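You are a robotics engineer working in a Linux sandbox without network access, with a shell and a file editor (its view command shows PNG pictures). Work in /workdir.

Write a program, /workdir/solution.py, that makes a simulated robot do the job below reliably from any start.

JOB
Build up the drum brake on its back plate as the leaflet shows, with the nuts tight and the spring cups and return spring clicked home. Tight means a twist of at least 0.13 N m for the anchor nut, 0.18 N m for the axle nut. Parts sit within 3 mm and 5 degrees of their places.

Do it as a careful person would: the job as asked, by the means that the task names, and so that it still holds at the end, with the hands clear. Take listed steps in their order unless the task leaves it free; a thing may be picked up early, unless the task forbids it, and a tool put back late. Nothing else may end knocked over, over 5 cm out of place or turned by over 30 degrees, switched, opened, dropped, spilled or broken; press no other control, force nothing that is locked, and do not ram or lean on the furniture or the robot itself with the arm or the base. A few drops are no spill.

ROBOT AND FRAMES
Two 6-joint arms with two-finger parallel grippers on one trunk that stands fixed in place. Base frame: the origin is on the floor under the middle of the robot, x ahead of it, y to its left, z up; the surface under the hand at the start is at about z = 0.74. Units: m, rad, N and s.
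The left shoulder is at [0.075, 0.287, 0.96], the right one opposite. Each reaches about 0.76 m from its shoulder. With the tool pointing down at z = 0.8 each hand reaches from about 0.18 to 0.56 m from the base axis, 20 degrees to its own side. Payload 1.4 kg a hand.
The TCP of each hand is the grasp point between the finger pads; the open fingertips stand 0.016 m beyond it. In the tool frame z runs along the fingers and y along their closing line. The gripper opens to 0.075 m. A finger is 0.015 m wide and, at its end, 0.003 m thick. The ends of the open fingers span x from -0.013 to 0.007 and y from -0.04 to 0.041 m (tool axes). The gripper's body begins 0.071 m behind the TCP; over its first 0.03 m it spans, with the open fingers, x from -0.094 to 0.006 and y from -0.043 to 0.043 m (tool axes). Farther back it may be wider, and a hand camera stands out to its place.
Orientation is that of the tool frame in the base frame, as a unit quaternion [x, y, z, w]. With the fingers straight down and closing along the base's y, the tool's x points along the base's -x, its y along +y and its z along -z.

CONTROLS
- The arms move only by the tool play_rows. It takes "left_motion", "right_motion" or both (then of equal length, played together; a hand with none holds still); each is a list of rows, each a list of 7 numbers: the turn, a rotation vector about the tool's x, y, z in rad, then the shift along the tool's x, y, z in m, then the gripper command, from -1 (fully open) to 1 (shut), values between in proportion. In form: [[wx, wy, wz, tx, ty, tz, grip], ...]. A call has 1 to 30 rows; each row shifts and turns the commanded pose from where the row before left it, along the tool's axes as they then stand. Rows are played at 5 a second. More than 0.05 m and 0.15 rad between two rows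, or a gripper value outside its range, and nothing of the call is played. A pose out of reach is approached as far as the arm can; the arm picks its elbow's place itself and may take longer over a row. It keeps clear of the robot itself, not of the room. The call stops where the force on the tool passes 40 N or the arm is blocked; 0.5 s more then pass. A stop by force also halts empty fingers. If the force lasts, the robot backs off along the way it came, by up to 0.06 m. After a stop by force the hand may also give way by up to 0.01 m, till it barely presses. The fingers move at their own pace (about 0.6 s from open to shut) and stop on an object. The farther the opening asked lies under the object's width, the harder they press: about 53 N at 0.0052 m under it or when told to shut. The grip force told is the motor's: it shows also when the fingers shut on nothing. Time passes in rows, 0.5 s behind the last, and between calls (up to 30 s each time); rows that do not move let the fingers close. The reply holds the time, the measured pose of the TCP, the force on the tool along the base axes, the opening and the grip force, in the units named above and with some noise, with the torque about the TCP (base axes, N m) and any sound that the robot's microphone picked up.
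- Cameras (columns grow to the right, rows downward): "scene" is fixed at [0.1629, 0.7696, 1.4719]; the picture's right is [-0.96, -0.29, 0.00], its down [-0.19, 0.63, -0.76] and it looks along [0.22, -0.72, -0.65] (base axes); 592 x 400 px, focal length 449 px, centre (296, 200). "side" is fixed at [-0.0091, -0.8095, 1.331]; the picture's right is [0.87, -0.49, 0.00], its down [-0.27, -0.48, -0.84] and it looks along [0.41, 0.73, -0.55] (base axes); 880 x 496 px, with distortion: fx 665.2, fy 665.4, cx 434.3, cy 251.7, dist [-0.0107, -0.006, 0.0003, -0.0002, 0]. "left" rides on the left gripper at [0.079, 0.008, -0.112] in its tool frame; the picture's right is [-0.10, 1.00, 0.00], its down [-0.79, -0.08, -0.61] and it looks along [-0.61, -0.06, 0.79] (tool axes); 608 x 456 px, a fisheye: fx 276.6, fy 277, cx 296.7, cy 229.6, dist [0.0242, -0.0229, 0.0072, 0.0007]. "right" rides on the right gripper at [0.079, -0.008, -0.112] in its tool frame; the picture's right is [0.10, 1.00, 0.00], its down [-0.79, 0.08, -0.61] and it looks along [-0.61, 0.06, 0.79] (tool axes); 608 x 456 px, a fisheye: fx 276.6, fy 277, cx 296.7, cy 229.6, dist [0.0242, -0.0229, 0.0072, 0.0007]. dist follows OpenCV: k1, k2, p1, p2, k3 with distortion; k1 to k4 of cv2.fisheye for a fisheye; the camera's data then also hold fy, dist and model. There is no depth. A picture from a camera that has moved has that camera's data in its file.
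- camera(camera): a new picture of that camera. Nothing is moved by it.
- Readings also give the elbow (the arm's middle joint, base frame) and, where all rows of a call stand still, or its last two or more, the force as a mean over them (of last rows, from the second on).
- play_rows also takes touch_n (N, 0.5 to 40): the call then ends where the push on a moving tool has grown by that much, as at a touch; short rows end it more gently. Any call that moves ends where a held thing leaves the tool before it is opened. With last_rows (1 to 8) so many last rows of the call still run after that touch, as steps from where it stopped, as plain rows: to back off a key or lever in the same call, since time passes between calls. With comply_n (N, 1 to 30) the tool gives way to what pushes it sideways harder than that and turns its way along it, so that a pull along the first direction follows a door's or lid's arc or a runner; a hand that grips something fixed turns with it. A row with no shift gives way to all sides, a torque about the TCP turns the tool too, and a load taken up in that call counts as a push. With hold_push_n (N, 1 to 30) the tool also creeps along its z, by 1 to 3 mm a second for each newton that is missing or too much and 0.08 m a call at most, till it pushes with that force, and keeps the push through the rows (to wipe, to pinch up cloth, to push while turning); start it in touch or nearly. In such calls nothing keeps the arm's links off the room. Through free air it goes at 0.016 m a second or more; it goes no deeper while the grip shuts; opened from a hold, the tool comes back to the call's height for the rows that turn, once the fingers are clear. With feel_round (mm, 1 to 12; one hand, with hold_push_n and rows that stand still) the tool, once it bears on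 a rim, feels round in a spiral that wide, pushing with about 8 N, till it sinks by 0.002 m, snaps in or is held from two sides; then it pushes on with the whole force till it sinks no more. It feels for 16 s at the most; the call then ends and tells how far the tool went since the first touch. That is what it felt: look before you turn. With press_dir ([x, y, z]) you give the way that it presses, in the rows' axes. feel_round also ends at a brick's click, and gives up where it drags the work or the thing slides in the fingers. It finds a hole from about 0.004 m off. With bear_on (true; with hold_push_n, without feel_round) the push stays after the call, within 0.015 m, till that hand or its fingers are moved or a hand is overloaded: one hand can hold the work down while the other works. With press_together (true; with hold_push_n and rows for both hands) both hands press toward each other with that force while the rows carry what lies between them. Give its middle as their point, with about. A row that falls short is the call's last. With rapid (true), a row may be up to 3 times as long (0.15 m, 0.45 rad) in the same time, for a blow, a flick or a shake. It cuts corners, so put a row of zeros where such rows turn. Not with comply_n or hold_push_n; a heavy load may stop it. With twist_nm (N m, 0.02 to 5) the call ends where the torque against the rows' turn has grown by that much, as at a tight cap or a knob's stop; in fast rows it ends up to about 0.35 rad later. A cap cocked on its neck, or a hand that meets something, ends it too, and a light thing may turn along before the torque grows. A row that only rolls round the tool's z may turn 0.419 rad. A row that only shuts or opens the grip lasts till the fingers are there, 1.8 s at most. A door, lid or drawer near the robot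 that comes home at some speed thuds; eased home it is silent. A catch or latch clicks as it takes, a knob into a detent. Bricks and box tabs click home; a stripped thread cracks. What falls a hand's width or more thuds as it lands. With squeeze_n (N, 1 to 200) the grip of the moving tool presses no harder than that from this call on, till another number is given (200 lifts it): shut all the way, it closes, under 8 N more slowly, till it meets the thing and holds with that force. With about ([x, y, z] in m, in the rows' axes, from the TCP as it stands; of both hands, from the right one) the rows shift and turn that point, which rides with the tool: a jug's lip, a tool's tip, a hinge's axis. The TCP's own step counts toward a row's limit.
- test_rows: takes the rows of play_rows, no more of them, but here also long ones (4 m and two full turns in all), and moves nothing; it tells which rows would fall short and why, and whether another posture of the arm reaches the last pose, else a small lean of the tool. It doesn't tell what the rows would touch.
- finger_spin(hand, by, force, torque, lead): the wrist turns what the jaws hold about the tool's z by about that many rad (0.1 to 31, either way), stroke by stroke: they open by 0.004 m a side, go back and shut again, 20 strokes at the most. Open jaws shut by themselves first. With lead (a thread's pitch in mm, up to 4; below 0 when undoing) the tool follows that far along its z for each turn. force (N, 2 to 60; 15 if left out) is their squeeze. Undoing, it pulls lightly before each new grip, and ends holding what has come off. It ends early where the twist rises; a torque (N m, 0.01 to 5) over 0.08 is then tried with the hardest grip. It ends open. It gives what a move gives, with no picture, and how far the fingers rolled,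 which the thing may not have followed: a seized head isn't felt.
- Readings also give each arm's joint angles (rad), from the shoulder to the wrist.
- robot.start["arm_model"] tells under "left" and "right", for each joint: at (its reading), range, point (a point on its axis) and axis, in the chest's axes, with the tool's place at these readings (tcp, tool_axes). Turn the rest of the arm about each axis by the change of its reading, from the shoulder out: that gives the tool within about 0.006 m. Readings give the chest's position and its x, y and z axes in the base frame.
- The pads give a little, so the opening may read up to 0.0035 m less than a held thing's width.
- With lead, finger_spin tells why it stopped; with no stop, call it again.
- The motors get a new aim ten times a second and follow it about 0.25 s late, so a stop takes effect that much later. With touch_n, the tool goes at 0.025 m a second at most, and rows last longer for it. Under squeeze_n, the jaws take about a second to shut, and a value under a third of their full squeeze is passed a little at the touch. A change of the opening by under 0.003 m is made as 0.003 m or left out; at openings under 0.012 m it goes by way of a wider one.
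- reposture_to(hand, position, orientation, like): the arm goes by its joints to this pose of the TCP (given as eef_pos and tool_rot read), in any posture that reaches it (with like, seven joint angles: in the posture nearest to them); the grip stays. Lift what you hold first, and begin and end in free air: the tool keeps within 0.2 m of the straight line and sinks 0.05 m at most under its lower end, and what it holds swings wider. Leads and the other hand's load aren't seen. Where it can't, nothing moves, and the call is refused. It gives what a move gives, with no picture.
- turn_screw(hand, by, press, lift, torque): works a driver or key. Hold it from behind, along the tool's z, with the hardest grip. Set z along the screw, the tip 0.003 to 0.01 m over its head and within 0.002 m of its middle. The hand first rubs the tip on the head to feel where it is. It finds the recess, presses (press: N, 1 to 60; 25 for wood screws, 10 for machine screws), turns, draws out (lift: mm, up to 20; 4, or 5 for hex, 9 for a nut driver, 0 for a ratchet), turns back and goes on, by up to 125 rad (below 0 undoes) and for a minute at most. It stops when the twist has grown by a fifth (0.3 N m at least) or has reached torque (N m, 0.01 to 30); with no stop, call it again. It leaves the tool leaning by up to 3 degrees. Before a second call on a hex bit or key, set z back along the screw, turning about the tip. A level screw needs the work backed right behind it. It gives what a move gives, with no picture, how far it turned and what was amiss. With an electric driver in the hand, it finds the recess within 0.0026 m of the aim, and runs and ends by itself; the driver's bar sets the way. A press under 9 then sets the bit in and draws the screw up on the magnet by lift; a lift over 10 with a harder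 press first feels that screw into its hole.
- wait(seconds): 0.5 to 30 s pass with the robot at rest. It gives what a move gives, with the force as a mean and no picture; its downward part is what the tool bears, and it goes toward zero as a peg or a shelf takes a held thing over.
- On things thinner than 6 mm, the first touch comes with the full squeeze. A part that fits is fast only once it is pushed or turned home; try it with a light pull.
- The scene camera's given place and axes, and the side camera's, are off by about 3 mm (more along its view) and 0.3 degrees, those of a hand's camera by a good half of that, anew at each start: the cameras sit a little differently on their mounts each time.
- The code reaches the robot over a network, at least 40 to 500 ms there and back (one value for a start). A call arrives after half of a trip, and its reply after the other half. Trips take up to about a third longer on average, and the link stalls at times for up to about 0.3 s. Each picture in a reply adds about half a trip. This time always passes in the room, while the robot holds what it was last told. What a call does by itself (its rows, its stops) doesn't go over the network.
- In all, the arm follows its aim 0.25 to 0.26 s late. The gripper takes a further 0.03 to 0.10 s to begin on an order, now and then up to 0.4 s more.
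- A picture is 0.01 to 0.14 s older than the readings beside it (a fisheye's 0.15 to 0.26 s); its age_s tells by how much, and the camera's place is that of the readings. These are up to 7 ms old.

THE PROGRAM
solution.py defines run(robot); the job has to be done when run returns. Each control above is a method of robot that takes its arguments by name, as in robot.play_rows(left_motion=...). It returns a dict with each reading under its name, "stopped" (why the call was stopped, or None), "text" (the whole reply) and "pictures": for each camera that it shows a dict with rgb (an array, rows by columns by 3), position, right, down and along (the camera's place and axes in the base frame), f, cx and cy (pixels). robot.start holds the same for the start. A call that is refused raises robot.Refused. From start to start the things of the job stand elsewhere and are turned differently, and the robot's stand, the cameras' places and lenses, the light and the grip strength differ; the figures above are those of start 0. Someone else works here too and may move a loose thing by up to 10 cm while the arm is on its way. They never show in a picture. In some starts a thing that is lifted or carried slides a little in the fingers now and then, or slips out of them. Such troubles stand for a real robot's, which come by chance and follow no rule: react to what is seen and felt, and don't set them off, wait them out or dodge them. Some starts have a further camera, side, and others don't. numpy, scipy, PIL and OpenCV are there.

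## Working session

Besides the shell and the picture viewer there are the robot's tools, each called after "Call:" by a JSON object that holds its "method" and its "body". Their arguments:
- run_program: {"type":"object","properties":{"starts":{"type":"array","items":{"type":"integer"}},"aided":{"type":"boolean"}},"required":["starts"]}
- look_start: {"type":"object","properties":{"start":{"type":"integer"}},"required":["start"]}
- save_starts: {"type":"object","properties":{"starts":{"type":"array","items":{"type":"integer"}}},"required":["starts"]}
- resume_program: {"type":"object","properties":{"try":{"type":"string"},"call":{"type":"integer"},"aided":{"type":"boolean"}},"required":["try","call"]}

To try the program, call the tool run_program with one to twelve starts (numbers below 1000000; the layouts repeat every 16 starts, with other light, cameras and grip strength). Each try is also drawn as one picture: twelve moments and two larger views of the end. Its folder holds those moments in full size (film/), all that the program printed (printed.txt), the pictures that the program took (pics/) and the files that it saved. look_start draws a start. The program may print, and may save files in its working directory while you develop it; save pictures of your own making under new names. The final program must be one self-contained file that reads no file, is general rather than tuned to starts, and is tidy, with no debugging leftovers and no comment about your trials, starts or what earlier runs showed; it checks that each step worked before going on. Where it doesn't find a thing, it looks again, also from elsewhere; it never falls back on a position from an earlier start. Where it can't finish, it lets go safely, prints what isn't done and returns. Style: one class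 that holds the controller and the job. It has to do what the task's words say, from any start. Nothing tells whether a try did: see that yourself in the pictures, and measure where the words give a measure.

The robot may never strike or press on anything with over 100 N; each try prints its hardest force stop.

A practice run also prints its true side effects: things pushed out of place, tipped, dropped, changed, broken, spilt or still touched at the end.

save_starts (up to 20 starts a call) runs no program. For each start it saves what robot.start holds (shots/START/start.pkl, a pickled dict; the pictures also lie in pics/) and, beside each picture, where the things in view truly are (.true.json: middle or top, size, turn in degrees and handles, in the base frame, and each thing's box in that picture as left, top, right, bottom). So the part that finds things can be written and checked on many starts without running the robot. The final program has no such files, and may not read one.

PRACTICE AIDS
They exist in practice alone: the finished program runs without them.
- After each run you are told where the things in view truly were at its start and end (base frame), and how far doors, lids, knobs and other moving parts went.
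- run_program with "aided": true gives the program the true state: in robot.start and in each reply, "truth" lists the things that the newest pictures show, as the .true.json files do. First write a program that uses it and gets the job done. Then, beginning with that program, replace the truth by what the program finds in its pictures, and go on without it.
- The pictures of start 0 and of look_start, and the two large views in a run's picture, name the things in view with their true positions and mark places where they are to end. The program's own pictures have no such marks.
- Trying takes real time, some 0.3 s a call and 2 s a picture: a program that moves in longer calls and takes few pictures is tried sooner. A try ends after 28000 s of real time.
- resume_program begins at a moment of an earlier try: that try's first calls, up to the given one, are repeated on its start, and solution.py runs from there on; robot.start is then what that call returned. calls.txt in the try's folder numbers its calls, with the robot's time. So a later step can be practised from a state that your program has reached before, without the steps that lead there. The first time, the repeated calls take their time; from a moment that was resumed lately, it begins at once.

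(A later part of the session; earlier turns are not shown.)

Call:
{"method": "run_program", "body": {"starts": [64,65,66,67,68,69,70,71,72,73,77,78], "aided": true}}

```text
start 64: the program ran to its end; ended at 4023 s after 1457 calls; force stops 0; side effects: none; picture: runs/020_start64/film.png
truly, at the start (base frame, m): anchor bush middle [0.504, 0.201, 0.762], turned -19.0 degrees; left trailer brakeshoe middle [0.464, 0.313, 0.769], turned -90.0 degrees; cam roller middle [0.361, 0.126, 0.751], turned 5.0 degrees; blue steady spring middle [0.43, 0.175, 0.759], turned -90.0 degrees; anchor bush middle [0.513, -0.274, 0.762], turned 94.0 degrees; right trailer brakeshoe middle [0.465, -0.363, 0.769], turned -90.0 degrees; cam roller middle [0.548, -0.254, 0.759], turned 8.0 degrees; blue steady spring middle [0.43, -0.225, 0.759], turned -90.0 degrees; flanged cam bush middle [0.441, 0.405, 0.75], turned -48.0 degrees; brake camshaft middle [0.465, 0.27, 0.777], turned -90.0 degrees; anchor link middle [0.322, 0.193, 0.762], turned -90.0 degrees; alloy hub middle [0.274, -0.383, 0.778], turned -166.0 degrees; black axle washer middle [0.295, -0.24, 0.762], turned -90.0 degrees; spring cup middle [0.295, 0.355, 0.756], turned 170.0 degrees; anchor nut middle [0.231, -0.068, 0.745], turned -168.0 degrees; spring cup middle [0.52, -0.161, 0.744], turned 62.0 degrees
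truly, at the end (base frame, m): anchor bush middle [0.325, -0.049, 0.8], turned -53.0 degrees; left trailer brakeshoe middle [0.39, 0.042, 0.804], turned -126.0 degrees; cam roller middle [0.487, -0.049, 0.816], turned -110.0 degrees; blue steady spring middle [0.404, 0.062, 0.818], turned -116.0 degrees; anchor bush middle [0.325, 0.0, 0.8], turned 142.0 degrees; right trailer brakeshoe middle [0.404, -0.086, 0.807], turned -91.0 degrees; cam roller middle [0.433, -0.039, 0.809], turned 65.0 degrees; blue steady spring middle [0.404, -0.115, 0.816], turned -62.0 degrees; flanged cam bush middle [0.487, -0.025, 0.788], turned -96.0 degrees; brake camshaft middle [0.487, -0.025, 0.8], turned 114.0 degrees; anchor link middle [0.325, -0.024, 0.812], turned -90.0 degrees; alloy hub middle [0.405, -0.025, 0.842], turned -117.0 degrees; black axle washer middle [0.405, -0.026, 0.87], turned -54.0 degrees; spring cup middle [0.405, 0.063, 0.83], turned 154.0 degrees; anchor nut middle [0.325, -0.001, 0.819], turned -146.0 degrees; spring cup middle [0.241, -0.089, 0.749], turned 20.0 degrees
failed 14 cup
failed 15 return spring

start 65: the program ran to its end; ended at 3779 s after 1283 calls; force stops 0; side effects: none; picture: runs/020_start65/film.png
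truly, at the start (base frame, m): anchor bush middle [0.274, 0.209, 0.75], turned -126.0 degrees; left trailer brakeshoe middle [0.582, 0.321, 0.763], turned -132.0 degrees; cam roller middle [0.513, 0.123, 0.747], turned 142.0 degrees; blue steady spring middle [0.48, 0.175, 0.759], turned -90.0 degrees; anchor bush middle [0.304, -0.116, 0.75], turned 6.0 degrees; right trailer brakeshoe middle [0.515, -0.363, 0.769], turned -90.0 degrees; cam roller middle [0.261, -0.298, 0.747], turned 74.0 degrees; blue steady spring middle [0.48, -0.225, 0.759], turned -90.0 degrees; flanged cam bush middle [0.371, 0.441, 0.75], turned 110.0 degrees; brake camshaft middle [0.435, 0.399, 0.765], turned -55.0 degrees; anchor link middle [0.372, 0.193, 0.762], turned -90.0 degrees; alloy hub middle [0.345, -0.365, 0.778], turned -90.0 degrees; black axle washer middle [0.345, -0.24, 0.762], turned -90.0 degrees; spring cup middle [0.438, 0.139, 0.756], turned -113.0 degrees; anchor nut middle [0.299, 0.087, 0.745], turned 20.0 degrees; spring cup middle [0.333, -0.199, 0.756], turned 175.0 degrees
truly, at the end (base frame, m): anchor bush middle [0.376, -0.005, 0.8], turned 161.0 degrees; left trailer brakeshoe middle [0.454, 0.034, 0.807], turned -88.0 degrees; cam roller middle [0.538, -0.003, 0.816], turned 143.0 degrees; blue steady spring middle [0.457, 0.06, 0.816], turned -72.0 degrees; anchor bush middle [0.378, -0.053, 0.8], turned 24.0 degrees; right trailer brakeshoe middle [0.459, -0.088, 0.807], turned -88.0 degrees; cam roller middle [0.54, -0.046, 0.816], turned -43.0 degrees; blue steady spring middle [0.463, -0.116, 0.816], turned -59.0 degrees; flanged cam bush middle [0.54, -0.024, 0.788], turned 55.0 degrees; brake camshaft middle [0.54, -0.024, 0.8], turned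 -83.0 degrees; anchor link middle [0.377, -0.029, 0.812], turned -88.0 degrees; alloy hub middle [0.458, -0.027, 0.842], turned -42.0 degrees; black axle washer middle [0.457, -0.026, 0.87], turned 55.0 degrees; spring cup middle [0.454, 0.062, 0.828], turned -126.0 degrees; anchor nut middle [0.378, -0.053, 0.819], turned 15.0 degrees; spring cup middle [0.46, -0.114, 0.828], turned -153.0 degrees

start 66: the program ran to its end; ended at 3326 s after 1162 calls; force stops 0; side effects: none; picture: runs/020_start66/film.png
truly, at the start (base frame, m): anchor bush middle [0.443, 0.123, 0.75], turned 165.0 degrees; left trailer brakeshoe middle [0.514, 0.313, 0.769], turned -90.0 degrees; cam roller middle [0.562, 0.219, 0.759], turned 7.0 degrees; blue steady spring middle [0.48, 0.175, 0.759], turned -90.0 degrees; anchor bush middle [0.558, -0.161, 0.749], turned 2.0 degrees; right trailer brakeshoe middle [0.509, -0.364, 0.769], turned -89.0 degrees; cam roller middle [0.295, -0.127, 0.747], turned 82.0 degrees; blue steady spring middle [0.471, -0.227, 0.759], turned -89.0 degrees; flanged cam bush middle [0.503, 0.403, 0.75], turned -118.0 degrees; brake camshaft middle [0.363, 0.096, 0.749], turned 91.0 degrees; anchor link middle [0.372, 0.193, 0.762], turned -90.0 degrees; alloy hub middle [0.298, -0.358, 0.778], turned -142.0 degrees; black axle washer middle [0.336, -0.245, 0.762], turned -89.0 degrees; spring cup middle [0.297, 0.237, 0.756], turned 133.0 degrees; anchor nut middle [0.424, 0.435, 0.745], turned 58.0 degrees; spring cup middle [0.384, -0.224, 0.756], turned 151.0 degrees
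truly, at the end (base frame, m): anchor bush middle [0.375, -0.001, 0.8], turned -143.0 degrees; left trailer brakeshoe middle [0.455, 0.036, 0.807], turned -90.0 degrees; cam roller middle [0.536, -0.047, 0.816], turned -9.0 degrees; blue steady spring middle [0.452, 0.064, 0.816], turned 151.0 degrees; right trailer brakeshoe middle [0.453, -0.086, 0.807], turned -90.0 degrees; cam roller middle [0.537, -0.004, 0.816], turned 68.0 degrees; blue steady spring middle [0.455, -0.115, 0.816], turned -104.0 degrees; flanged cam bush middle [0.537, -0.025, 0.788], turned 136.0 degrees; brake camshaft middle [0.412, -0.363, 0.761], turned -15.0 degrees; anchor link middle [0.375, -0.024, 0.812], turned 89.0 degrees; alloy hub middle [0.455, -0.024, 0.842], turned -98.0 degrees; black axle washer middle [0.454, -0.025, 0.87], turned -41.0 degrees; spring cup middle [0.455, -0.113, 0.828], turned 103.0 degrees; anchor nut middle [0.375, -0.049, 0.82], turned 55.0 degrees; spring cup middle [0.455, 0.063, 0.828], turned -179.0 degrees; anchor nut middle [0.375, -0.001, 0.819], turned -67.0 degrees
failed 5 camshaft

start 67: the program ran to its end; ended at 3755 s after 1348 calls; force stops 0; side effects: none; picture: runs/020_start67/film.png
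truly, at the start (base frame, m): anchor bush middle [0.266, 0.177, 0.75], turned -144.0 degrees; left trailer brakeshoe middle [0.529, 0.269, 0.77], turned -40.0 degrees; cam roller middle [0.401, 0.21, 0.759], turned -104.0 degrees; blue steady spring middle [0.48, 0.125, 0.759], turned -90.0 degrees; anchor bush middle [0.517, -0.248, 0.762], turned -102.0 degrees; right trailer brakeshoe middle [0.503, -0.415, 0.769], turned -92.0 degrees; cam roller middle [0.586, -0.332, 0.759], turned -105.0 degrees; blue steady spring middle [0.474, -0.276, 0.759], turned -92.0 degrees; flanged cam bush middle [0.28, 0.07, 0.75], turned -28.0 degrees; brake camshaft middle [0.384, 0.354, 0.765], turned 26.0 degrees; anchor link middle [0.372, 0.143, 0.762], turned -90.0 degrees; alloy hub middle [0.334, -0.41, 0.778], turned -92.0 degrees; black axle washer middle [0.338, -0.286, 0.762], turned -92.0 degrees; spring cup middle [0.577, 0.119, 0.756], turned -174.0 degrees; anchor nut middle [0.429, 0.07, 0.748], turned -179.0 degrees; spring cup middle [0.294, -0.144, 0.744], turned 41.0 degrees
truly, at the end (base frame, m): 
failed 5 camshaft
failed 15 return spring

start 68: the program ran to its end; ended at 5020 s after 1809 calls; force stops 0; side effects: none; picture: runs/020_start68/film.png
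truly, at the start (base frame, m): anchor bush middle [0.415, 0.129, 0.75], turned -57.0 degrees; left trailer brakeshoe middle [0.664, 0.263, 0.769], turned -90.0 degrees; cam roller middle [0.675, 0.132, 0.759], turned -53.0 degrees; blue steady spring middle [0.63, 0.125, 0.759], turned -90.0 degrees; anchor bush middle [0.45, -0.264, 0.762], turned -2.0 degrees; right trailer brakeshoe middle [0.665, -0.413, 0.769], turned -90.0 degrees; cam roller middle [0.56, -0.274, 0.759], turned 68.0 degrees; blue steady spring middle [0.63, -0.275, 0.759], turned -90.0 degrees; flanged cam bush middle [0.537, 0.369, 0.75], turned -179.0 degrees; brake camshaft middle [0.424, 0.211, 0.765], turned 180.0 degrees; anchor link middle [0.522, 0.143, 0.762], turned -90.0 degrees; alloy hub middle [0.462, -0.431, 0.778], turned -136.0 degrees; black axle washer middle [0.495, -0.29, 0.762], turned -90.0 degrees; spring cup middle [0.726, 0.154, 0.756], turned 157.0 degrees; anchor nut middle [0.415, 0.252, 0.745], turned -91.0 degrees; spring cup middle [0.449, -0.16, 0.744], turned -22.0 degrees
truly, at the end (base frame, m): anchor bush middle [0.524, -0.098, 0.8], turned -71.0 degrees; left trailer brakeshoe middle [0.604, -0.015, 0.807], turned -91.0 degrees; cam roller middle [0.686, -0.054, 0.816], turned -128.0 degrees; blue steady spring middle [0.604, 0.011, 0.816], turned -75.0 degrees; anchor bush middle [0.525, -0.051, 0.8], turned 21.0 degrees; right trailer brakeshoe middle [0.604, -0.137, 0.807], turned -91.0 degrees; cam roller middle [0.496, -0.182, 0.751], turned 30.0 degrees; blue steady spring middle [0.602, -0.164, 0.816], turned -91.0 degrees; flanged cam bush middle [0.687, -0.075, 0.788], turned 143.0 degrees; brake camshaft middle [0.687, -0.075, 0.8],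 turned 78.0 degrees; anchor link middle [0.524, -0.075, 0.812], turned -90.0 degrees; alloy hub middle [0.605, -0.075, 0.842], turned -93.0 degrees; black axle washer middle [0.604, -0.075, 0.87], turned -150.0 degrees; spring cup middle [0.605, -0.163, 0.828], turned 155.0 degrees; anchor nut middle [0.525, -0.051, 0.82], turned 118.0 degrees; spring cup middle [0.605, 0.013, 0.828], turned -6.0 degrees
failed 7 roller
failed 15 return spring
too long

start 69: the program ran to its end; ended at 3915 s after 1344 calls; force stops 0; side effects: none; picture: runs/020_start69/film.png
truly, at the start (base frame, m): anchor bush middle [0.587, 0.166, 0.762], turned -86.0 degrees; left trailer brakeshoe middle [0.564, 0.263, 0.769], turned -90.0 degrees; cam roller middle [0.593, 0.128, 0.759], turned -55.0 degrees; blue steady spring middle [0.53, 0.125, 0.759], turned -90.0 degrees; anchor bush middle [0.419, -0.217, 0.749], turned 2.0 degrees; right trailer brakeshoe middle [0.56, -0.412, 0.769], turned -88.0 degrees; cam roller middle [0.69, -0.326, 0.747], turned -80.0 degrees; blue steady spring middle [0.521, -0.275, 0.759], turned -88.0 degrees; flanged cam bush middle [0.501, 0.361, 0.75], turned 171.0 degrees; brake camshaft middle [0.496, 0.069, 0.765], turned 53.0 degrees; anchor link middle [0.422, 0.143, 0.762], turned -90.0 degrees; alloy hub middle [0.391, -0.419, 0.778], turned -88.0 degrees; black axle washer middle [0.387, -0.294, 0.762], turned -88.0 degrees; spring cup middle [0.349, 0.044, 0.744], turned -157.0 degrees; anchor nut middle [0.346, -0.022, 0.745], turned 30.0 degrees; spring cup middle [0.436, -0.273, 0.756], turned -175.0 degrees
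truly, at the end (base frame, m): anchor bush middle [0.425, -0.051, 0.8], turned -98.0 degrees; left trailer brakeshoe middle [0.504, -0.014, 0.807], turned -90.0 degrees; cam roller middle [0.586, -0.052, 0.816], turned -55.0 degrees; blue steady spring middle [0.503, 0.011, 0.816], turned -102.0 degrees; anchor bush middle [0.425, -0.099, 0.8], turned 52.0 degrees; right trailer brakeshoe middle [0.505, -0.135, 0.807], turned -89.0 degrees; cam roller middle [0.588, -0.096, 0.816], turned -18.0 degrees; blue steady spring middle [0.504, -0.163, 0.816], turned -86.0 degrees; flanged cam bush middle [0.587, -0.074, 0.788], turned 111.0 degrees; brake camshaft middle [0.587, -0.074, 0.8], turned 83.0 degrees; anchor link middle [0.425, -0.075, 0.812], turned -89.0 degrees; alloy hub middle [0.505, -0.075, 0.842], turned -41.0 degrees; black axle washer middle [0.504, -0.075, 0.87], turned 50.0 degrees; spring cup middle [0.505, 0.013, 0.828], turned -141.0 degrees; anchor nut middle [0.425, -0.051, 0.819], turned -12.0 degrees; spring cup middle [0.451, -0.324, 0.756], turned 177.0 degrees
failed 14 cup

start 70: the program ran to its end; ended at 3748 s after 1246 calls; force stops 1, the hardest at 40 N; side effects: none; picture: runs/020_start70/film.png
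truly, at the start (base frame, m): anchor bush middle [0.499, 0.175, 0.762], turned 105.0 degrees; left trailer brakeshoe middle [0.514, 0.263, 0.769], turned -90.0 degrees; cam roller middle [0.635, 0.276, 0.747], turned 171.0 degrees; blue steady spring middle [0.48, 0.125, 0.759], turned -90.0 degrees; anchor bush middle [0.589, -0.314, 0.762], turned -4.0 degrees; right trailer brakeshoe middle [0.502, -0.424, 0.769], turned -91.0 degrees; cam roller middle [0.348, -0.246, 0.759], turned 71.0 degrees; blue steady spring middle [0.47, -0.285, 0.759], turned -91.0 degrees; flanged cam bush middle [0.367, 0.342, 0.75], turned 95.0 degrees; brake camshaft middle [0.302, -0.001, 0.765], turned 174.0 degrees; anchor link middle [0.372, 0.143, 0.762], turned -90.0 degrees; alloy hub middle [0.312, -0.391, 0.778], turned -160.0 degrees; black axle washer middle [0.335, -0.298, 0.762], turned -91.0 degrees; spring cup middle [0.335, 0.167, 0.756], turned 72.0 degrees; anchor nut middle [0.567, 0.358, 0.745], turned 123.0 degrees; spring cup middle [0.523, -0.225, 0.744], turned 11.0 degrees
truly, at the end (base frame, m): anchor bush middle [0.375, -0.098, 0.8], turned 54.0 degrees; left trailer brakeshoe middle [0.454, -0.013, 0.807], turned -90.0 degrees; cam roller middle [0.537, -0.098, 0.816], turned 96.0 degrees; blue steady spring middle [0.454, -0.163, 0.816], turned -118.0 degrees; anchor bush middle [0.375, -0.051, 0.8], turned 38.0 degrees; right trailer brakeshoe middle [0.454, -0.136, 0.807], turned -90.0 degrees; cam roller middle [0.537, -0.051, 0.816], turned 146.0 degrees; blue steady spring middle [0.455, 0.011, 0.816], turned -46.0 degrees; flanged cam bush middle [0.537, -0.074, 0.788], turned -8.0 degrees; brake camshaft middle [0.537, -0.074, 0.8],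 turned 89.0 degrees; anchor link middle [0.374, -0.075, 0.812], turned -90.0 degrees; alloy hub middle [0.455, -0.075, 0.842], turned -116.0 degrees; black axle washer middle [0.455, -0.076, 0.87], turned 29.0 degrees; spring cup middle [0.455, 0.013, 0.828], turned 57.0 degrees; anchor nut middle [0.375, -0.099, 0.821], turned 8.0 degrees; spring cup middle [0.463, 0.124, 0.762], turned 75.0 degrees
failed 14 cup
failed 15 return spring

start 71: the program ran to its end; ended at 3509 s after 1303 calls; force stops 1, the hardest at 40 N; side effects: none; picture: runs/020_start71/film.png
truly, at the start (base frame, m): anchor bush middle [0.605, 0.342, 0.75], turned -107.0 degrees; left trailer brakeshoe middle [0.586, 0.227, 0.77], turned 91.0 degrees; cam roller middle [0.625, 0.127, 0.759], turned -171.0 degrees; blue steady spring middle [0.53, 0.125, 0.759], turned -90.0 degrees; anchor bush middle [0.617, -0.25, 0.762], turned -178.0 degrees; right trailer brakeshoe middle [0.564, -0.413, 0.769], turned -90.0 degrees; cam roller middle [0.329, -0.27, 0.752], turned 127.0 degrees; blue steady spring middle [0.53, -0.275, 0.759], turned -90.0 degrees; flanged cam bush middle [0.413, 0.248, 0.762], turned -19.0 degrees; brake camshaft middle [0.343, -0.045, 0.765], turned -75.0 degrees; anchor link middle [0.422, 0.143, 0.762], turned -90.0 degrees; alloy hub middle [0.395, -0.415, 0.778], turned -90.0 degrees; black axle washer middle [0.395, -0.29, 0.762], turned -90.0 degrees; spring cup middle [0.324, 0.208, 0.744], turned 158.0 degrees; anchor nut middle [0.497, 0.4, 0.745], turned 180.0 degrees; spring cup middle [0.4, -0.224, 0.744], turned 82.0 degrees
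truly, at the end (base frame, m): anchor bush middle [0.425, -0.099, 0.8], turned 129.0 degrees; left trailer brakeshoe middle [0.504, -0.013, 0.807], turned -89.0 degrees; cam roller middle [0.586, -0.095, 0.816], turned 145.0 degrees; blue steady spring middle [0.503, -0.164, 0.816], turned -119.0 degrees; anchor bush middle [0.425, -0.051, 0.8], turned -126.0 degrees; right trailer brakeshoe middle [0.504, -0.136, 0.807], turned -89.0 degrees; cam roller middle [0.588, -0.05, 0.816], turned -89.0 degrees; blue steady spring middle [0.503, 0.011, 0.816], turned -61.0 degrees; flanged cam bush middle [0.587, -0.075, 0.788], turned -24.0 degrees; brake camshaft middle [0.345, -0.075, 0.749], turned -63.0 degrees; anchor link middle [0.425, -0.075, 0.812], turned -92.0 degrees; alloy hub middle [0.505, -0.075, 0.842], turned -47.0 degrees; black axle washer middle [0.504, -0.076, 0.87], turned -56.0 degrees; spring cup middle [0.505, 0.013, 0.828], turned 140.0 degrees; anchor nut middle [0.425, -0.051, 0.821], turned 34.0 degrees; spring cup middle [0.505, -0.163, 0.828], turned -159.0 degrees
failed 5 camshaft
failed 10 anchor nut
failed 15 return spring

start 72: the program ran to its end; ended at 4370 s after 1467 calls; force stops 19, the hardest at 42 N; side effects: none; picture: runs/020_start72/film.png
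truly, at the start (base frame, m): anchor bush middle [0.594, 0.188, 0.762], turned 91.0 degrees; left trailer brakeshoe middle [0.564, 0.263, 0.769], turned -90.0 degrees; cam roller middle [0.439, 0.341, 0.747], turned -39.0 degrees; blue steady spring middle [0.53, 0.125, 0.759], turned -90.0 degrees; anchor bush middle [0.372, -0.21, 0.749], turned -2.0 degrees; right trailer brakeshoe middle [0.542, -0.412, 0.769], turned -91.0 degrees; cam roller middle [0.521, -0.215, 0.75], turned 178.0 degrees; blue steady spring middle [0.51, -0.274, 0.759], turned -91.0 degrees; flanged cam bush middle [0.404, 0.259, 0.762], turned -80.0 degrees; brake camshaft middle [0.58, 0.12, 0.777], turned 174.0 degrees; anchor link middle [0.422, 0.143, 0.762], turned -90.0 degrees; alloy hub middle [0.373, -0.412, 0.778], turned -91.0 degrees; black axle washer middle [0.375, -0.287, 0.762], turned -91.0 degrees; spring cup middle [0.347, -0.065, 0.744], turned 16.0 degrees; anchor nut middle [0.578, 0.38, 0.745], turned -89.0 degrees; spring cup middle [0.397, -0.335, 0.756], turned 54.0 degrees
truly, at the end (base frame, m): anchor bush middle [0.425, -0.051, 0.8], turned 83.0 degrees; left trailer brakeshoe middle [0.505, -0.013, 0.807], turned -89.0 degrees; cam roller middle [0.588, -0.051, 0.816], turned -37.0 degrees; blue steady spring middle [0.505, 0.011, 0.816], turned -125.0 degrees; anchor bush middle [0.425, -0.099, 0.8], turned 85.0 degrees; right trailer brakeshoe middle [0.505, -0.136, 0.807], turned -90.0 degrees; cam roller middle [0.587, -0.097, 0.816], turned -45.0 degrees; blue steady spring middle [0.503, -0.165, 0.816], turned -91.0 degrees; flanged cam bush middle [0.587, -0.075, 0.788], turned -154.0 degrees; brake camshaft middle [0.588, -0.075, 0.8], turned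 -81.0 degrees; anchor link middle [0.425, -0.075, 0.812], turned -89.0 degrees; alloy hub middle [0.505, -0.075, 0.842], turned -48.0 degrees; black axle washer middle [0.504, -0.075, 0.87], turned 66.0 degrees; spring cup middle [0.505, 0.013, 0.828], turned 45.0 degrees; anchor nut middle [0.425, -0.051, 0.82], turned -140.0 degrees; spring cup middle [0.505, -0.163, 0.828], turned 70.0 degrees
failed 10 anchor nut

start 73: the program ran to its end; ended at 997 s after 334 calls; force stops 0; side effects: none; picture: runs/020_start73/film.png
truly, at the start (base frame, m): anchor bush middle [0.614, 0.165, 0.749], turned 0.0 degrees; left trailer brakeshoe middle [0.564, 0.363, 0.769], turned -90.0 degrees; cam roller middle [0.559, 0.277, 0.759], turned -83.0 degrees; blue steady spring middle [0.53, 0.225, 0.759], turned -90.0 degrees; anchor bush middle [0.518, -0.11, 0.749], turned 0.0 degrees; right trailer brakeshoe middle [0.565, -0.313, 0.769], turned -90.0 degrees; cam roller middle [0.631, -0.114, 0.75], turned 1.0 degrees; blue steady spring middle [0.53, -0.175, 0.759], turned -90.0 degrees; flanged cam bush middle [0.346, 0.168, 0.75], turned 76.0 degrees; brake camshaft middle [0.578, 0.462, 0.765], turned -147.0 degrees; anchor link middle [0.422, 0.243, 0.762], turned -90.0 degrees; alloy hub middle [0.395, -0.315, 0.778], turned -90.0 degrees; black axle washer middle [0.395, -0.19, 0.762], turned -90.0 degrees; spring cup middle [0.363, 0.333, 0.756], turned 177.0 degrees; anchor nut middle [0.51, 0.462, 0.745], turned 92.0 degrees; spring cup middle [0.312, -0.281, 0.744], turned 172.0 degrees
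truly, at the end (base frame, m): left trailer brakeshoe middle [0.564, 0.363, 0.769], turned -90.0 degrees; cam roller middle [0.559, 0.277, 0.759], turned -83.0 degrees; blue steady spring middle [0.53, 0.225, 0.759], turned -90.0 degrees; anchor bush middle [0.425, 0.049, 0.8], turned -151.0 degrees; right trailer brakeshoe middle [0.565, -0.313, 0.769], turned -90.0 degrees; cam roller middle [0.631, -0.114, 0.75], turned 1.0 degrees; blue steady spring middle [0.527, -0.176, 0.759], turned -93.0 degrees; flanged cam bush middle [0.346, 0.168, 0.75], turned 76.0 degrees; brake camshaft middle [0.578, 0.462, 0.765], turned -147.0 degrees; anchor link middle [0.422, 0.243, 0.762], turned -90.0 degrees; alloy hub middle [0.395, -0.315, 0.778], turned -90.0 degrees; black axle washer middle [0.395, -0.19, 0.762], turned -90.0 degrees; spring cup middle [0.363, 0.333, 0.756], turned 177.0 degrees; anchor nut middle [0.51, 0.462, 0.745], turned 92.0 degrees; spring cup middle [0.312, -0.281, 0.744], turned 172.0 degrees; anchor nut middle [0.535, -0.27, 0.757], turned -90.0 degrees
failed 1 anchor bush

start 77: the program ran to its end; ended at 5256 s after 1856 calls; force stops 0; side effects: right cup on the floor; cam bush on the floor; picture: runs/020_start77/film.png
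truly, at the start (base frame, m): anchor bush middle [0.474, 0.373, 0.762], turned 146.0 degrees; left trailer brakeshoe middle [0.614, 0.313, 0.769], turned -90.0 degrees; cam roller middle [0.744, 0.299, 0.747], turned 73.0 degrees; blue steady spring middle [0.58, 0.175, 0.759], turned -90.0 degrees; anchor bush middle [0.369, -0.175, 0.75], turned 96.0 degrees; right trailer brakeshoe middle [0.615, -0.363, 0.769], turned -90.0 degrees; cam roller middle [0.664, -0.255, 0.759], turned 180.0 degrees; blue steady spring middle [0.58, -0.225, 0.759], turned -90.0 degrees; flanged cam bush middle [0.414, 0.085, 0.75], turned -1.0 degrees; brake camshaft middle [0.482, 0.282, 0.777], turned -116.0 degrees; anchor link middle [0.472, 0.193, 0.762], turned -90.0 degrees; alloy hub middle [0.407, -0.385, 0.778], turned -53.0 degrees; black axle washer middle [0.445, -0.24, 0.762], turned -90.0 degrees; spring cup middle [0.619, 0.228, 0.756], turned -105.0 degrees; anchor nut middle [0.407, 0.447, 0.745], turned -132.0 degrees; spring cup middle [0.384, -0.023, 0.744], turned -14.0 degrees
truly, at the end (base frame, m): anchor bush middle [0.475, -0.049, 0.8], turned 41.0 degrees; left trailer brakeshoe middle [0.554, 0.035, 0.807], turned -91.0 degrees; cam roller middle [0.637, -0.05, 0.816], turned 47.0 degrees; blue steady spring middle [0.552, -0.113, 0.816], turned -103.0 degrees; anchor bush middle [0.474, -0.001, 0.8], turned 112.0 degrees; right trailer brakeshoe middle [0.554, -0.087, 0.807], turned -91.0 degrees; cam roller middle [0.635, -0.005, 0.816], turned -166.0 degrees; blue steady spring middle [0.556, 0.061, 0.816], turned -77.0 degrees; flanged cam bush middle [-1.676, 1.612, 0.012], turned -154.0 degrees; brake camshaft middle [0.428, -0.314, 0.761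], turned 80.0 degrees; anchor link middle [0.476, -0.025, 0.812], turned -90.0 degrees; alloy hub middle [0.407, -0.385, 0.778], turned -52.0 degrees; black axle washer middle [0.445, -0.24, 0.762], turned -90.0 degrees; spring cup middle [0.555, 0.063, 0.828], turned -134.0 degrees; anchor nut middle [0.475, -0.049, 0.819], turned 155.0 degrees; spring cup middle [0.609, -1.614, 0.01], turned -127.0 degrees
failed 2 cam bush
failed 5 camshaft
failed 7 roller
failed 14 cup
failed 15 return spring
too long

start 78: the program ran to its end; ended at 1446 s after 453 calls; force stops 3, the hardest at 40 N; side effects: none; picture: runs/020_start78/film.png
truly, at the start (base frame, m): anchor bush middle [0.489, 0.346, 0.749], turned -180.0 degrees; left trailer brakeshoe middle [0.614, 0.263, 0.769], turned -90.0 degrees; cam roller middle [0.662, 0.17, 0.759], turned 86.0 degrees; blue steady spring middle [0.58, 0.125, 0.759], turned -90.0 degrees; anchor bush middle [0.41, -0.256, 0.762], turned -145.0 degrees; right trailer brakeshoe middle [0.595, -0.426, 0.769], turned -90.0 degrees; cam roller middle [0.484, -0.258, 0.759], turned 108.0 degrees; blue steady spring middle [0.56, -0.288, 0.759], turned -90.0 degrees; flanged cam bush middle [0.611, 0.368, 0.75], turned 161.0 degrees; brake camshaft middle [0.478, 0.387, 0.765], turned 117.0 degrees; anchor link middle [0.472, 0.143, 0.762], turned -90.0 degrees; alloy hub middle [0.425, -0.429, 0.778], turned -90.0 degrees; black axle washer middle [0.425, -0.304, 0.762], turned -90.0 degrees; spring cup middle [0.403, 0.193, 0.756], turned 156.0 degrees; anchor nut middle [0.751, 0.287, 0.745], turned 18.0 degrees; spring cup middle [0.394, -0.151, 0.744], turned -121.0 degrees
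truly, at the end (base frame, m): anchor bush middle [0.475, -0.099, 0.8], turned -27.0 degrees; left trailer brakeshoe middle [0.556, -0.023, 0.824], turned -88.0 degrees; cam roller middle [0.662, 0.17, 0.759], turned 86.0 degrees; blue steady spring middle [0.58, 0.125, 0.759], turned -90.0 degrees; anchor bush middle [0.475, -0.051, 0.8], turned -99.0 degrees; right trailer brakeshoe middle [0.595, -0.426, 0.769], turned -90.0 degrees; cam roller middle [0.484, -0.258, 0.759], turned 108.0 degrees; blue steady spring middle [0.56, -0.288, 0.759], turned -90.0 degrees; flanged cam bush middle [0.637, -0.075, 0.788], turned 102.0 degrees; brake camshaft middle [0.478, 0.387, 0.765], turned 117.0 degrees; anchor link middle [0.472, 0.143, 0.762], turned -90.0 degrees; alloy hub middle [0.425, -0.429, 0.778], turned -90.0 degrees; black axle washer middle [0.425, -0.304, 0.762], turned -90.0 degrees; spring cup middle [0.403, 0.193, 0.756], turned 156.0 degrees; anchor nut middle [0.751, 0.287, 0.745], turned 18.0 degrees; spring cup middle [0.394, -0.151, 0.744], turned -121.0 degrees
failed 3 left shoe
```

```bash
cd /workdir; for s in 64 65 66 67 68 69 70 71 72 73 77 78; do echo -n "$s L$((s%16)): "; grep RESULT runs/020_start$s/log.txt | awk '{printf "%s%s:%.0f ", $5, ($(NF-1)=="True"?"":"F"), $NF}'; grep -m1 CHECKPOINT runs/020_start$s/log.txt | awk '{printf " pre %s",$2}'; tail -1 runs/020_start$s/log.txt | awk '{print " wall",$3,"cpu",$NF}'; done
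```

```text
64 L0: 0:128 1:101 2:94 3:98 4:101 5:95 6:86 7:626 8:80 9:360 10:341 11:81 12:80 13:124 14F:653 15F:249 16:141 17:74 18:392  pre 105 wall 6840 cpu 681
65 L1: 0:124 1:126 2:100 3:125 4:109 5:108 6:96 7:120 8:86 9:374 10:379 11:109 12:99 13:312 14:92 15:514 16:145 17:98 18:514  pre 136 wall 6660 cpu 379
66 L2: 0:112 1:118 2:92 3:95 4:102 5F:352 6:104 7:95 8:82 9:370 10:368 11:89 12:96 13:78 14:89 15:280 16:128 17:78 18:466  pre 119 wall 6088 cpu 463
67 L3: 0:120 1:93 2:101 3:107 4:99 5F:597 6:93 7:121 8:83 9:311 10:339 11:91 12:84 13:104 14:89 15F:502 16:129 17:77 18:465  pre 135 wall 6884 cpu 717
68 L4: 0:107 1:91 2:178 3:128 4:105 5:108 6:260 7F:1095 8:86 9:405 10:507 11:86 12:115 13:329 14:368 15F:707 16:144 17:84  pre 104 wall 8933 cpu 1013
69 L5: 0:112 1:130 2:99 3:119 4:117 5:110 6:103 7:173 8:130 9:372 10:400 11:432 12:95 13:80 14F:362 15:215 16:123 17:103 18:515  pre 113 wall 6832 cpu 384
70 L6: 0:147 1:108 2:120 3:113 4:106 5:115 6:90 7:96 8:118 9:385 10:363 11:98 12:121 13:210 14F:409 15F:258 16:148 17:90 18:489  pre 145 wall 6441 cpu 439
71 L7: 0:108 1:99 2:102 3:182 4:100 5F:420 6:74 7:94 8:78 9:363 10F:346 11:91 12:93 13:93 14:111 15F:243 16:142 17:76 18:556  pre 125 wall 6570 cpu 644
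72 L8: 0:140 1:152 2:106 3:110 4:134 5:137 6:131 7:497 8:137 9:418 10F:365 11:104 12:121 13:264 14:67 15:605 16:151 17:96 18:492  pre 132 wall 7757 cpu 547
73 L9: 0:502 1F:315  pre 162 wall 2207 cpu 516
77 L13: 0:113 1:101 2F:408 3:124 4:114 5F:989 6:102 7F:617 8:86 9:441 10:416 11:101 12:107 13:83 14F:349 15F:964  pre 125 wall 8369 cpu 1095
78 L14: 0:142 1:260 2:290 3F:547  pre 161 wall 2676 cpu 321
```

```bash
cd /workdir && for s in 64 65 66 67 68 69 70 71 72 73 77 78; do echo -n "$s: "; awk '/=====/{i=$5} /LOST|PUT False|NOT SEATED|PLATE MOVED|REACH|stopped|resurvey/{k=$4; if(k=="PUT")k="P"; c[i" "k]++} END{for(x in c) printf "%s×%d, ",x,c[x]}' runs/020_start$s/log.txt | tr ',' '\n' | sort -n | tr '\n' ','; echo; done
```

```text
64:  , 7 REACH×4, 9 stopped×1, 10 stopped×1,18 stopped×1,
65:  , 9 stopped×1, 10 stopped×2, 11 PLATE×1, 13 P×1, 15 LOST×1, 15 NOT×1, 15 P×1, 15 REACH×1, 15 stopped×3,18 stopped×1,
66:  , 9 stopped×1, 10 stopped×2,18 stopped×1,
67:  , 5 LOST×2, 5 NOT×1, 5 P×1, 5 stopped×2, 9 stopped×1, 10 stopped×2,18 stopped×1,
68:  , 7 PLATE×2,7 NOT×4, 8 PLATE×1, 9 stopped×1, 10 stopped×1, 13 P×1, 13 stopped×6, 14 PLATE×1, 14 P×1, 14 stopped×7, 15 P×1, 15 stopped×6,
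69:  , 9 PLATE×1, 9 stopped×1, 10 PLATE×1, 10 stopped×1, 11 NOT×2, 11 PLATE×1, 11 P×2, 15 PLATE×1, 15 stopped×3,18 stopped×1,
70:  , 2 PLATE×2, 6 stopped×1, 8 LOST×1, 8 stopped×1, 9 stopped×1, 10 stopped×1,18 stopped×1,
71:  , 9 stopped×1, 10 stopped×4, 13 stopped×1,18 stopped×1,
72:  , 1 PLATE×1, 2 PLATE×1, 5 PLATE×1, 5 stopped×1, 7 stopped×1, 8 LOST×1, 8 stopped×2, 9 stopped×2, 10 stopped×1, 13 PLATE×3, 13 P×1, 13 stopped×20, 15 P×1, 15 stopped×7,18 stopped×1,
73: 
77:  ,7 NOT×5, 9 stopped×1, 10 stopped×1, 15 P×3, 15 stopped×3,
78:  , 1 PLATE×2, 2 NOT×1, 2 P×1, 2 stopped×1,2 LOST×1, 3 CHECKPOINT×1, 3 NOT×1, 3 stopped×11,
```

```bash
cd /workdir
sec(){ sed -n "/===== $2 /,/RESULT $2 /p" runs/020_start$1/log.txt | grep -v -E " (settle|sight|route|large|CHECKPOINT|board|calibrated) " | cut -d' ' -f1,4- | cut -c1-${W:-190}; }; declare -f sec > tools/sec.sh; for s in 66 71; do echo "#### $s"; sec $s 5 | grep -v " stock [^c]" | head -60; done
```

```text
#### 66
228 ===== 5 camshaft
237 inspected camshaft [0.3631 0.096 0.7504] 86 0.317 camshaft/86:0.32 camshaft/86:0.32 camshaft/87:0.27
237 plan camshaft ('right', 0.53, 10) True
243 resight camshaft 0.206 [-0.04 -1.28 0.14]
247 shut right 13 12.5 54.1
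254 held camshaft [0.13 0.04 0.09 0.01 0.17 -0.00] [0.47 -0.04 -3.77 -0.28 -1.59 0.89]
265 inspected camshaft [0.4121 -0.3643 0.7631] 86 0.33 camshaft/86:0.33 camshaft/86:0.30 camshaft/86:0.25
265 plan camshaft ('right', 1.42, 50) True
267 resight camshaft 0 [3.90 -4.04 2.69]
271 inspected camshaft [0.4119 -0.3642 0.7635] 86 0.307 camshaft/86:0.31 camshaft/86:0.31 camshaft/87:0.27
271 plan camshaft ('right', 2.33, 50) True
273 resight camshaft 0 [9.72 -6.53 6.27]
277 inspected camshaft [0.4121 -0.3641 0.7636] 86 0.316 camshaft/86:0.32 camshaft/86:0.31 camshaft/87:0.29
277 plan camshaft ('right', 3.33, 50) True
279 resight camshaft 0 [2.97 -4.52 2.23]
283 inspected camshaft [0.4122 -0.3641 0.7634] 86 0.298 camshaft/86:0.30 camshaft/86:0.30 camshaft/87:0.27
283 plan camshaft ('right', 4.37, 50) True
285 resight camshaft 0 [4.52 -4.87 3.08]
289 inspected camshaft [0.4121 -0.3645 0.7637] 86 0.303 camshaft/86:0.30 camshaft/86:0.30 camshaft/87:0.27
289 plan camshaft ('right', 5.31, 50) True
291 resight camshaft 0 [2.78 -1.88 1.77]
295 inspected camshaft [0.4122 -0.3645 0.7635] 86 0.304 camshaft/86:0.30 camshaft/86:0.30 camshaft/87:0.27
295 plan camshaft ('right', 6.38, 50) True
297 resight camshaft 0 [1.36 -4.83 1.32]
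301 inspected camshaft [0.4121 -0.3643 0.7636] 86 0.311 camshaft/86:0.31 camshaft/86:0.31 camshaft/87:0.27
301 plan camshaft ('right', 7.33, 50) True
303 resight camshaft 0 [4.48 -4.86 3.10]
307 inspected camshaft [0.4121 -0.3642 0.7635] 86 0.317 camshaft/86:0.32 camshaft/86:0.32 camshaft/87:0.29
307 plan camshaft ('right', 8.32, 50) True
309 resight camshaft 0 [-8.30 -1.52 -4.48]
313 inspected camshaft [0.412 -0.3642 0.7636] 86 0.309 camshaft/86:0.31 camshaft/86:0.31 camshaft/87:0.27
313 plan camshaft ('right', 9.3, 50) True
315 resight camshaft 0 [-2.44 -4.04 -0.94]
315 RESULT 5 camshaft False 352
#### 71
257 ===== 5 camshaft
265 inspected washer [0.3948 -0.2905 0.7649] 0 0.527 washer/0:0.53 cup/180:0.23 cup/180:0.23
319 stock camshaft [0.3489 -0.4689 0.7773] 100 {'camshaft': 0.27}
319 stock cup [0.4005 -0.2243 0.7463] 0.813 {'roller': 0.15, 'anchor nut': 0.2, 'cup': 0.34}
319 stock cup [0.3242 0.2092 0.7431] 1.06 {'anchor nut': 0.13, 'cup': 0.24, 'washer': 0.12}
319 stock camshaft [0.2672 -0.3176 0.7496] 85.9 {'camshaft': 0.12}
319 stock cup [0.2969 -0.2656 0.7508] 87 {'roller': 0.19, 'cup': 0.2}
323 inspected anchor nut [0.3482 -0.4695 0.7637] 74.5 0.257 cup/90:0.23 cup/90:0.23 anchor nut/90:0.22
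377 stock camshaft [0.272 0.3007 0.7696] 5.81 {'camshaft': 0.22}
377 stock cup [0.4001 -0.2241 0.7468] 0.373 {'cup': 0.43, 'roller': 0.23, 'anchor nut': 0.2}
377 stock camshaft [0.3294 -0.2557 0.7562] 86.3 {'cup': 0.08, 'anchor nut': 0.13, 'roller': 0.09, 'camshaft': 0.14}
377 stock cup [0.3242 0.2074 0.7462] 0.14 {'roller': 0.2, 'anchor nut': 0.26, 'cup': 0.51}
377 stock camshaft [0.3376 -0.0789 0.753] 88.4 {'roller': -0.18, 'anchor nut': -0.12, 'cup': -0.12, 'camshaft': 0.16}
377 stock camshaft [0.7021 0.3386 0.7515] 85.5 {'camshaft': 0.11, 'cup': -0.03, 'roller': -0.02, 'anchor nut': 0.06}
391 inspected roller [0.3293 -0.2708 0.7524] 43.2 0.333 roller/43:0.33 roller/0:0.23 roller/0:0.23
396 inspected anchor nut [0.696 0.36 0.75] 39.9 0.25 roller/90:0.19 anchor nut/90:0.18 cup/39:0.18
400 inspected cup [0.3238 0.2082 0.7448] 1.21e-06 0.524 cup/0:0.52 cup/180:0.40 cup/180:0.40
405 inspected washer [0.3944 -0.291 0.7651] 1.71e-06 0.552 washer/0:0.55 cup/180:0.24 cup/180:0.24
405 RESULT 5 camshaft False 420
```

```bash
cd /workdir && . tools/sec.sh; for s in 64 69 70 77; do echo "#### $s"; sec $s 14 | grep -v " stock [^c]" | head -30; done
```

```text
#### 64
893 ===== 14 cup
949 stock cup [0.2935 -0.4377 0.7497] 84.4 {'cup': 0.24}
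949 stock cup [0.2157 -0.3767 0.746] 87.2 {'cup': 0.15}
949 stock cup [0.6064 0.3942 0.7483] 89.4 {'cup': 0.14}
949 stock cup [0.6336 0.2186 0.7532] 90.4 {'washer': 0.21, 'cup': 0.37}
949 stock cup [0.1806 -0.2902 0.7508] 90.6 {'cup': 0.14}
963 inspected washer [0.295 -0.2412 0.7639] 1.21e-06 0.521 washer/0:0.52 cup/180:0.33 cup/180:0.31
1013 stock cup [0.2622 -0.4367 0.7501] 89.6 {'cup': 0.14}
1013 stock cup [0.2122 -0.4364 0.7466] 89.7 {'cup': 0.13}
1013 stock cup [0.632 0.2176 0.7544] 90.3 {'cup': 0.25}
1013 stock cup [0.2441 0.3681 0.762] 84.4 {'cup': 0.37}
1017 inspected washer [0.2948 -0.2417 0.7639] 0 0.525 washer/0:0.52 cup/180:0.33 cup/180:0.32
1023 inspected cup [0.246 0.3673 0.7635] 69 0.223 cup/110:0.20 cup/90:0.18 cup/90:0.14
1023 plan cup ('left', 0.16, -15) False
1027 resight cup 0.312 [0.65 -2.23 -0.11]
1031 shut left 18.8 0 41.5
1037 inspected cup [0.2463 0.368 0.7635] 71 0.239 cup/110:0.20 cup/90:0.20 cup/90:0.15
1037 plan cup ('left', 0.86, -40) False
1040 resight cup 0.152 [1.08 5.11 -0.07]
1043 shut left 18.8 0 40.7
1049 inspected cup [0.2466 0.3683 0.7635] 72.2 0.239 cup/107:0.21 cup/90:0.20 cup/90:0.13
1049 plan cup ('left', 0.82, 0) False
1052 resight cup 0.113 [1.21 3.91 0.32]
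1056 inspected cup [0.2464 0.3685 0.7635] 74.4 0.254 cup/107:0.22 cup/90:0.19 cup/180:0.12
1056 plan cup ('left', 1.92, -40) False
1061 resight cup 0.0738 [10.12 4.14 0.05]
1065 inspected cup [0.2464 0.3684 0.7635] 75.1 0.264 cup/106:0.21 cup/90:0.20 cup/180:0.12
1065 plan cup ('left', 1.85, 0) False
1069 resight cup 0.105 [1.40 3.43 0.21]
1073 inspected cup [0.2465 0.368 0.7636] 71 0.237 cup/107:0.21 cup/90:0.20 cup/180:0.12
#### 69
904 ===== 14 cup
913 inspected washer [0.3846 -0.2954 0.7643] 2.09e-06 0.571 washer/0:0.57 cup/180:0.29 cup/180:0.29
917 inspected cup [0.3064 -0.4844 0.7504] 78.5 0.315 cup/79:0.30 cup/100:0.25 cup/90:0.20
917 plan cup ('right', 0.32, -15) False
921 resight cup 0.163 [5.93 -7.26 0.28]
926 inspected cup [0.3067 -0.4843 0.7517] 80.9 0.332 cup/98:0.28 cup/90:0.26 cup/90:0.23
926 plan cup ('right', 0.96, -40) False
928 resight cup 0.222 [0.4922 0.5345 0.0108]
931 shut right 18.8 0 46
937 inspected cup [0.307 -0.4841 0.7516] 80.1 0.345 cup/99:0.30 cup/90:0.27 cup/90:0.25
937 plan cup ('right', 1.44, -15) False
939 resight cup 0.0936 [5.88 -7.05 0.25]
944 inspected cup [0.3068 -0.4843 0.7516] 80.4 0.344 cup/99:0.29 cup/90:0.27 cup/90:0.23
944 plan cup ('right', 2.25, -40) False
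947 resight cup 0.222 [0.80 1.06 0.02]
950 shut right 18.8 0 45.6
956 inspected cup [0.3068 -0.4841 0.7516] 79.8 0.357 cup/99:0.31 cup/90:0.27 cup/90:0.24
956 plan cup ('right', 3.25, -40) True
958 resight cup 0.23 [0.2657 0.4912 0.0062]
961 shut right 18.8 0 45.7
967 inspected cup [0.3068 -0.4841 0.7516] 80.4 0.346 cup/100:0.30 cup/90:0.27 cup/90:0.24
967 plan cup ('right', 4.26, -40) True
969 resight cup 0.217 [0.92 1.11 0.03]
972 shut right 18.8 0 45.9
979 inspected cup [0.307 -0.4842 0.7516] 98.9 0.317 cup/76:0.30 cup/80:0.26 cup/90:0.26
979 plan cup ('right', 1.17, -20) False
983 resight cup 0.203 [1.55 -0.73 -0.03]
987 shut right 18.8 0 44.5
993 inspected cup [0.3065 -0.4851 0.7516] 98.1 0.275 cup/90:0.26 cup/77:0.26 cup/84:0.25
993 plan cup ('right', 2.05, 55) True
#### 70
751 ===== 14 cup
766 inspected washer [0.3334 -0.2977 0.7646] 2.09e-06 0.532 washer/0:0.53 cup/180:0.31 cup/180:0.31
774 inspected washer [0.7305 -0.3179 0.756] 59.5 0.227 cup/121:0.15 washer/0:0.11 cup/90:0.08
820 stock cup [0.6548 0.3436 0.7484] 91.7 {'cup': 0.2}
820 stock cup [0.4624 0.1236 0.7627] 89.7 {'cup': 0.2}
820 stock cup [0.7187 -0.3123 0.7492] 90.6 {'cup': 0.2}
828 inspected washer [0.7387 -0.3174 0.7586] 61.3 0.228 cup/118:0.14 cup/61:0.12 washer/0:0.11
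878 stock cup [0.4624 0.124 0.7642] 88.5 {'cup': 0.24}
878 stock cup [0.6486 0.3696 0.7561] 89.7 {'cup': 0.1}
878 stock cup [0.7101 -0.3154 0.7556] 91.1 {'cup': 0.28}
878 stock cup [0.6357 0.472 0.7456] 180 {'cup': 0.12}
900 RESULT 14 cup False 409
#### 77
1399 ===== 14 cup
1454 stock camshaft [0.351 -0.4457 0.8004] 9.13 {'camshaft': 0.22}
1454 stock cup [0.3547 -0.3592 0.7494] 85 {'roller': -0.01, 'camshaft': 0.13, 'cup': 0.18}
1454 stock camshaft [0.4237 -0.3145 0.7617] 86.9 {'camshaft': 0.09}
1462 inspected washer [0.4443 -0.2411 0.7654] 0 0.531 washer/0:0.53 cup/180:0.27 cup/180:0.27
1512 stock camshaft [0.3526 -0.4066 0.7617] 0.525 {'camshaft': 0.08, 'washer': -0.03, 'roller': 0.01, 'cup': 0.07}
1512 stock cam bush [0.645 -0.1726 0.7564] 178 {'cam bush': 0.14, 'axle nut': 0.14}
1512 stock camshaft [0.3143 0.3298 0.7669] 2.61 {'camshaft': 0.19}
1512 stock cup [0.2552 0.2102 0.7515] 89.7 {'roller': 0.2, 'cup': 0.21}
1522 inspected washer [0.444 -0.2413 0.7652] 0 0.543 washer/0:0.54 cup/180:0.26 cup/180:0.25
1530 RESULT 14 cup False 349
```

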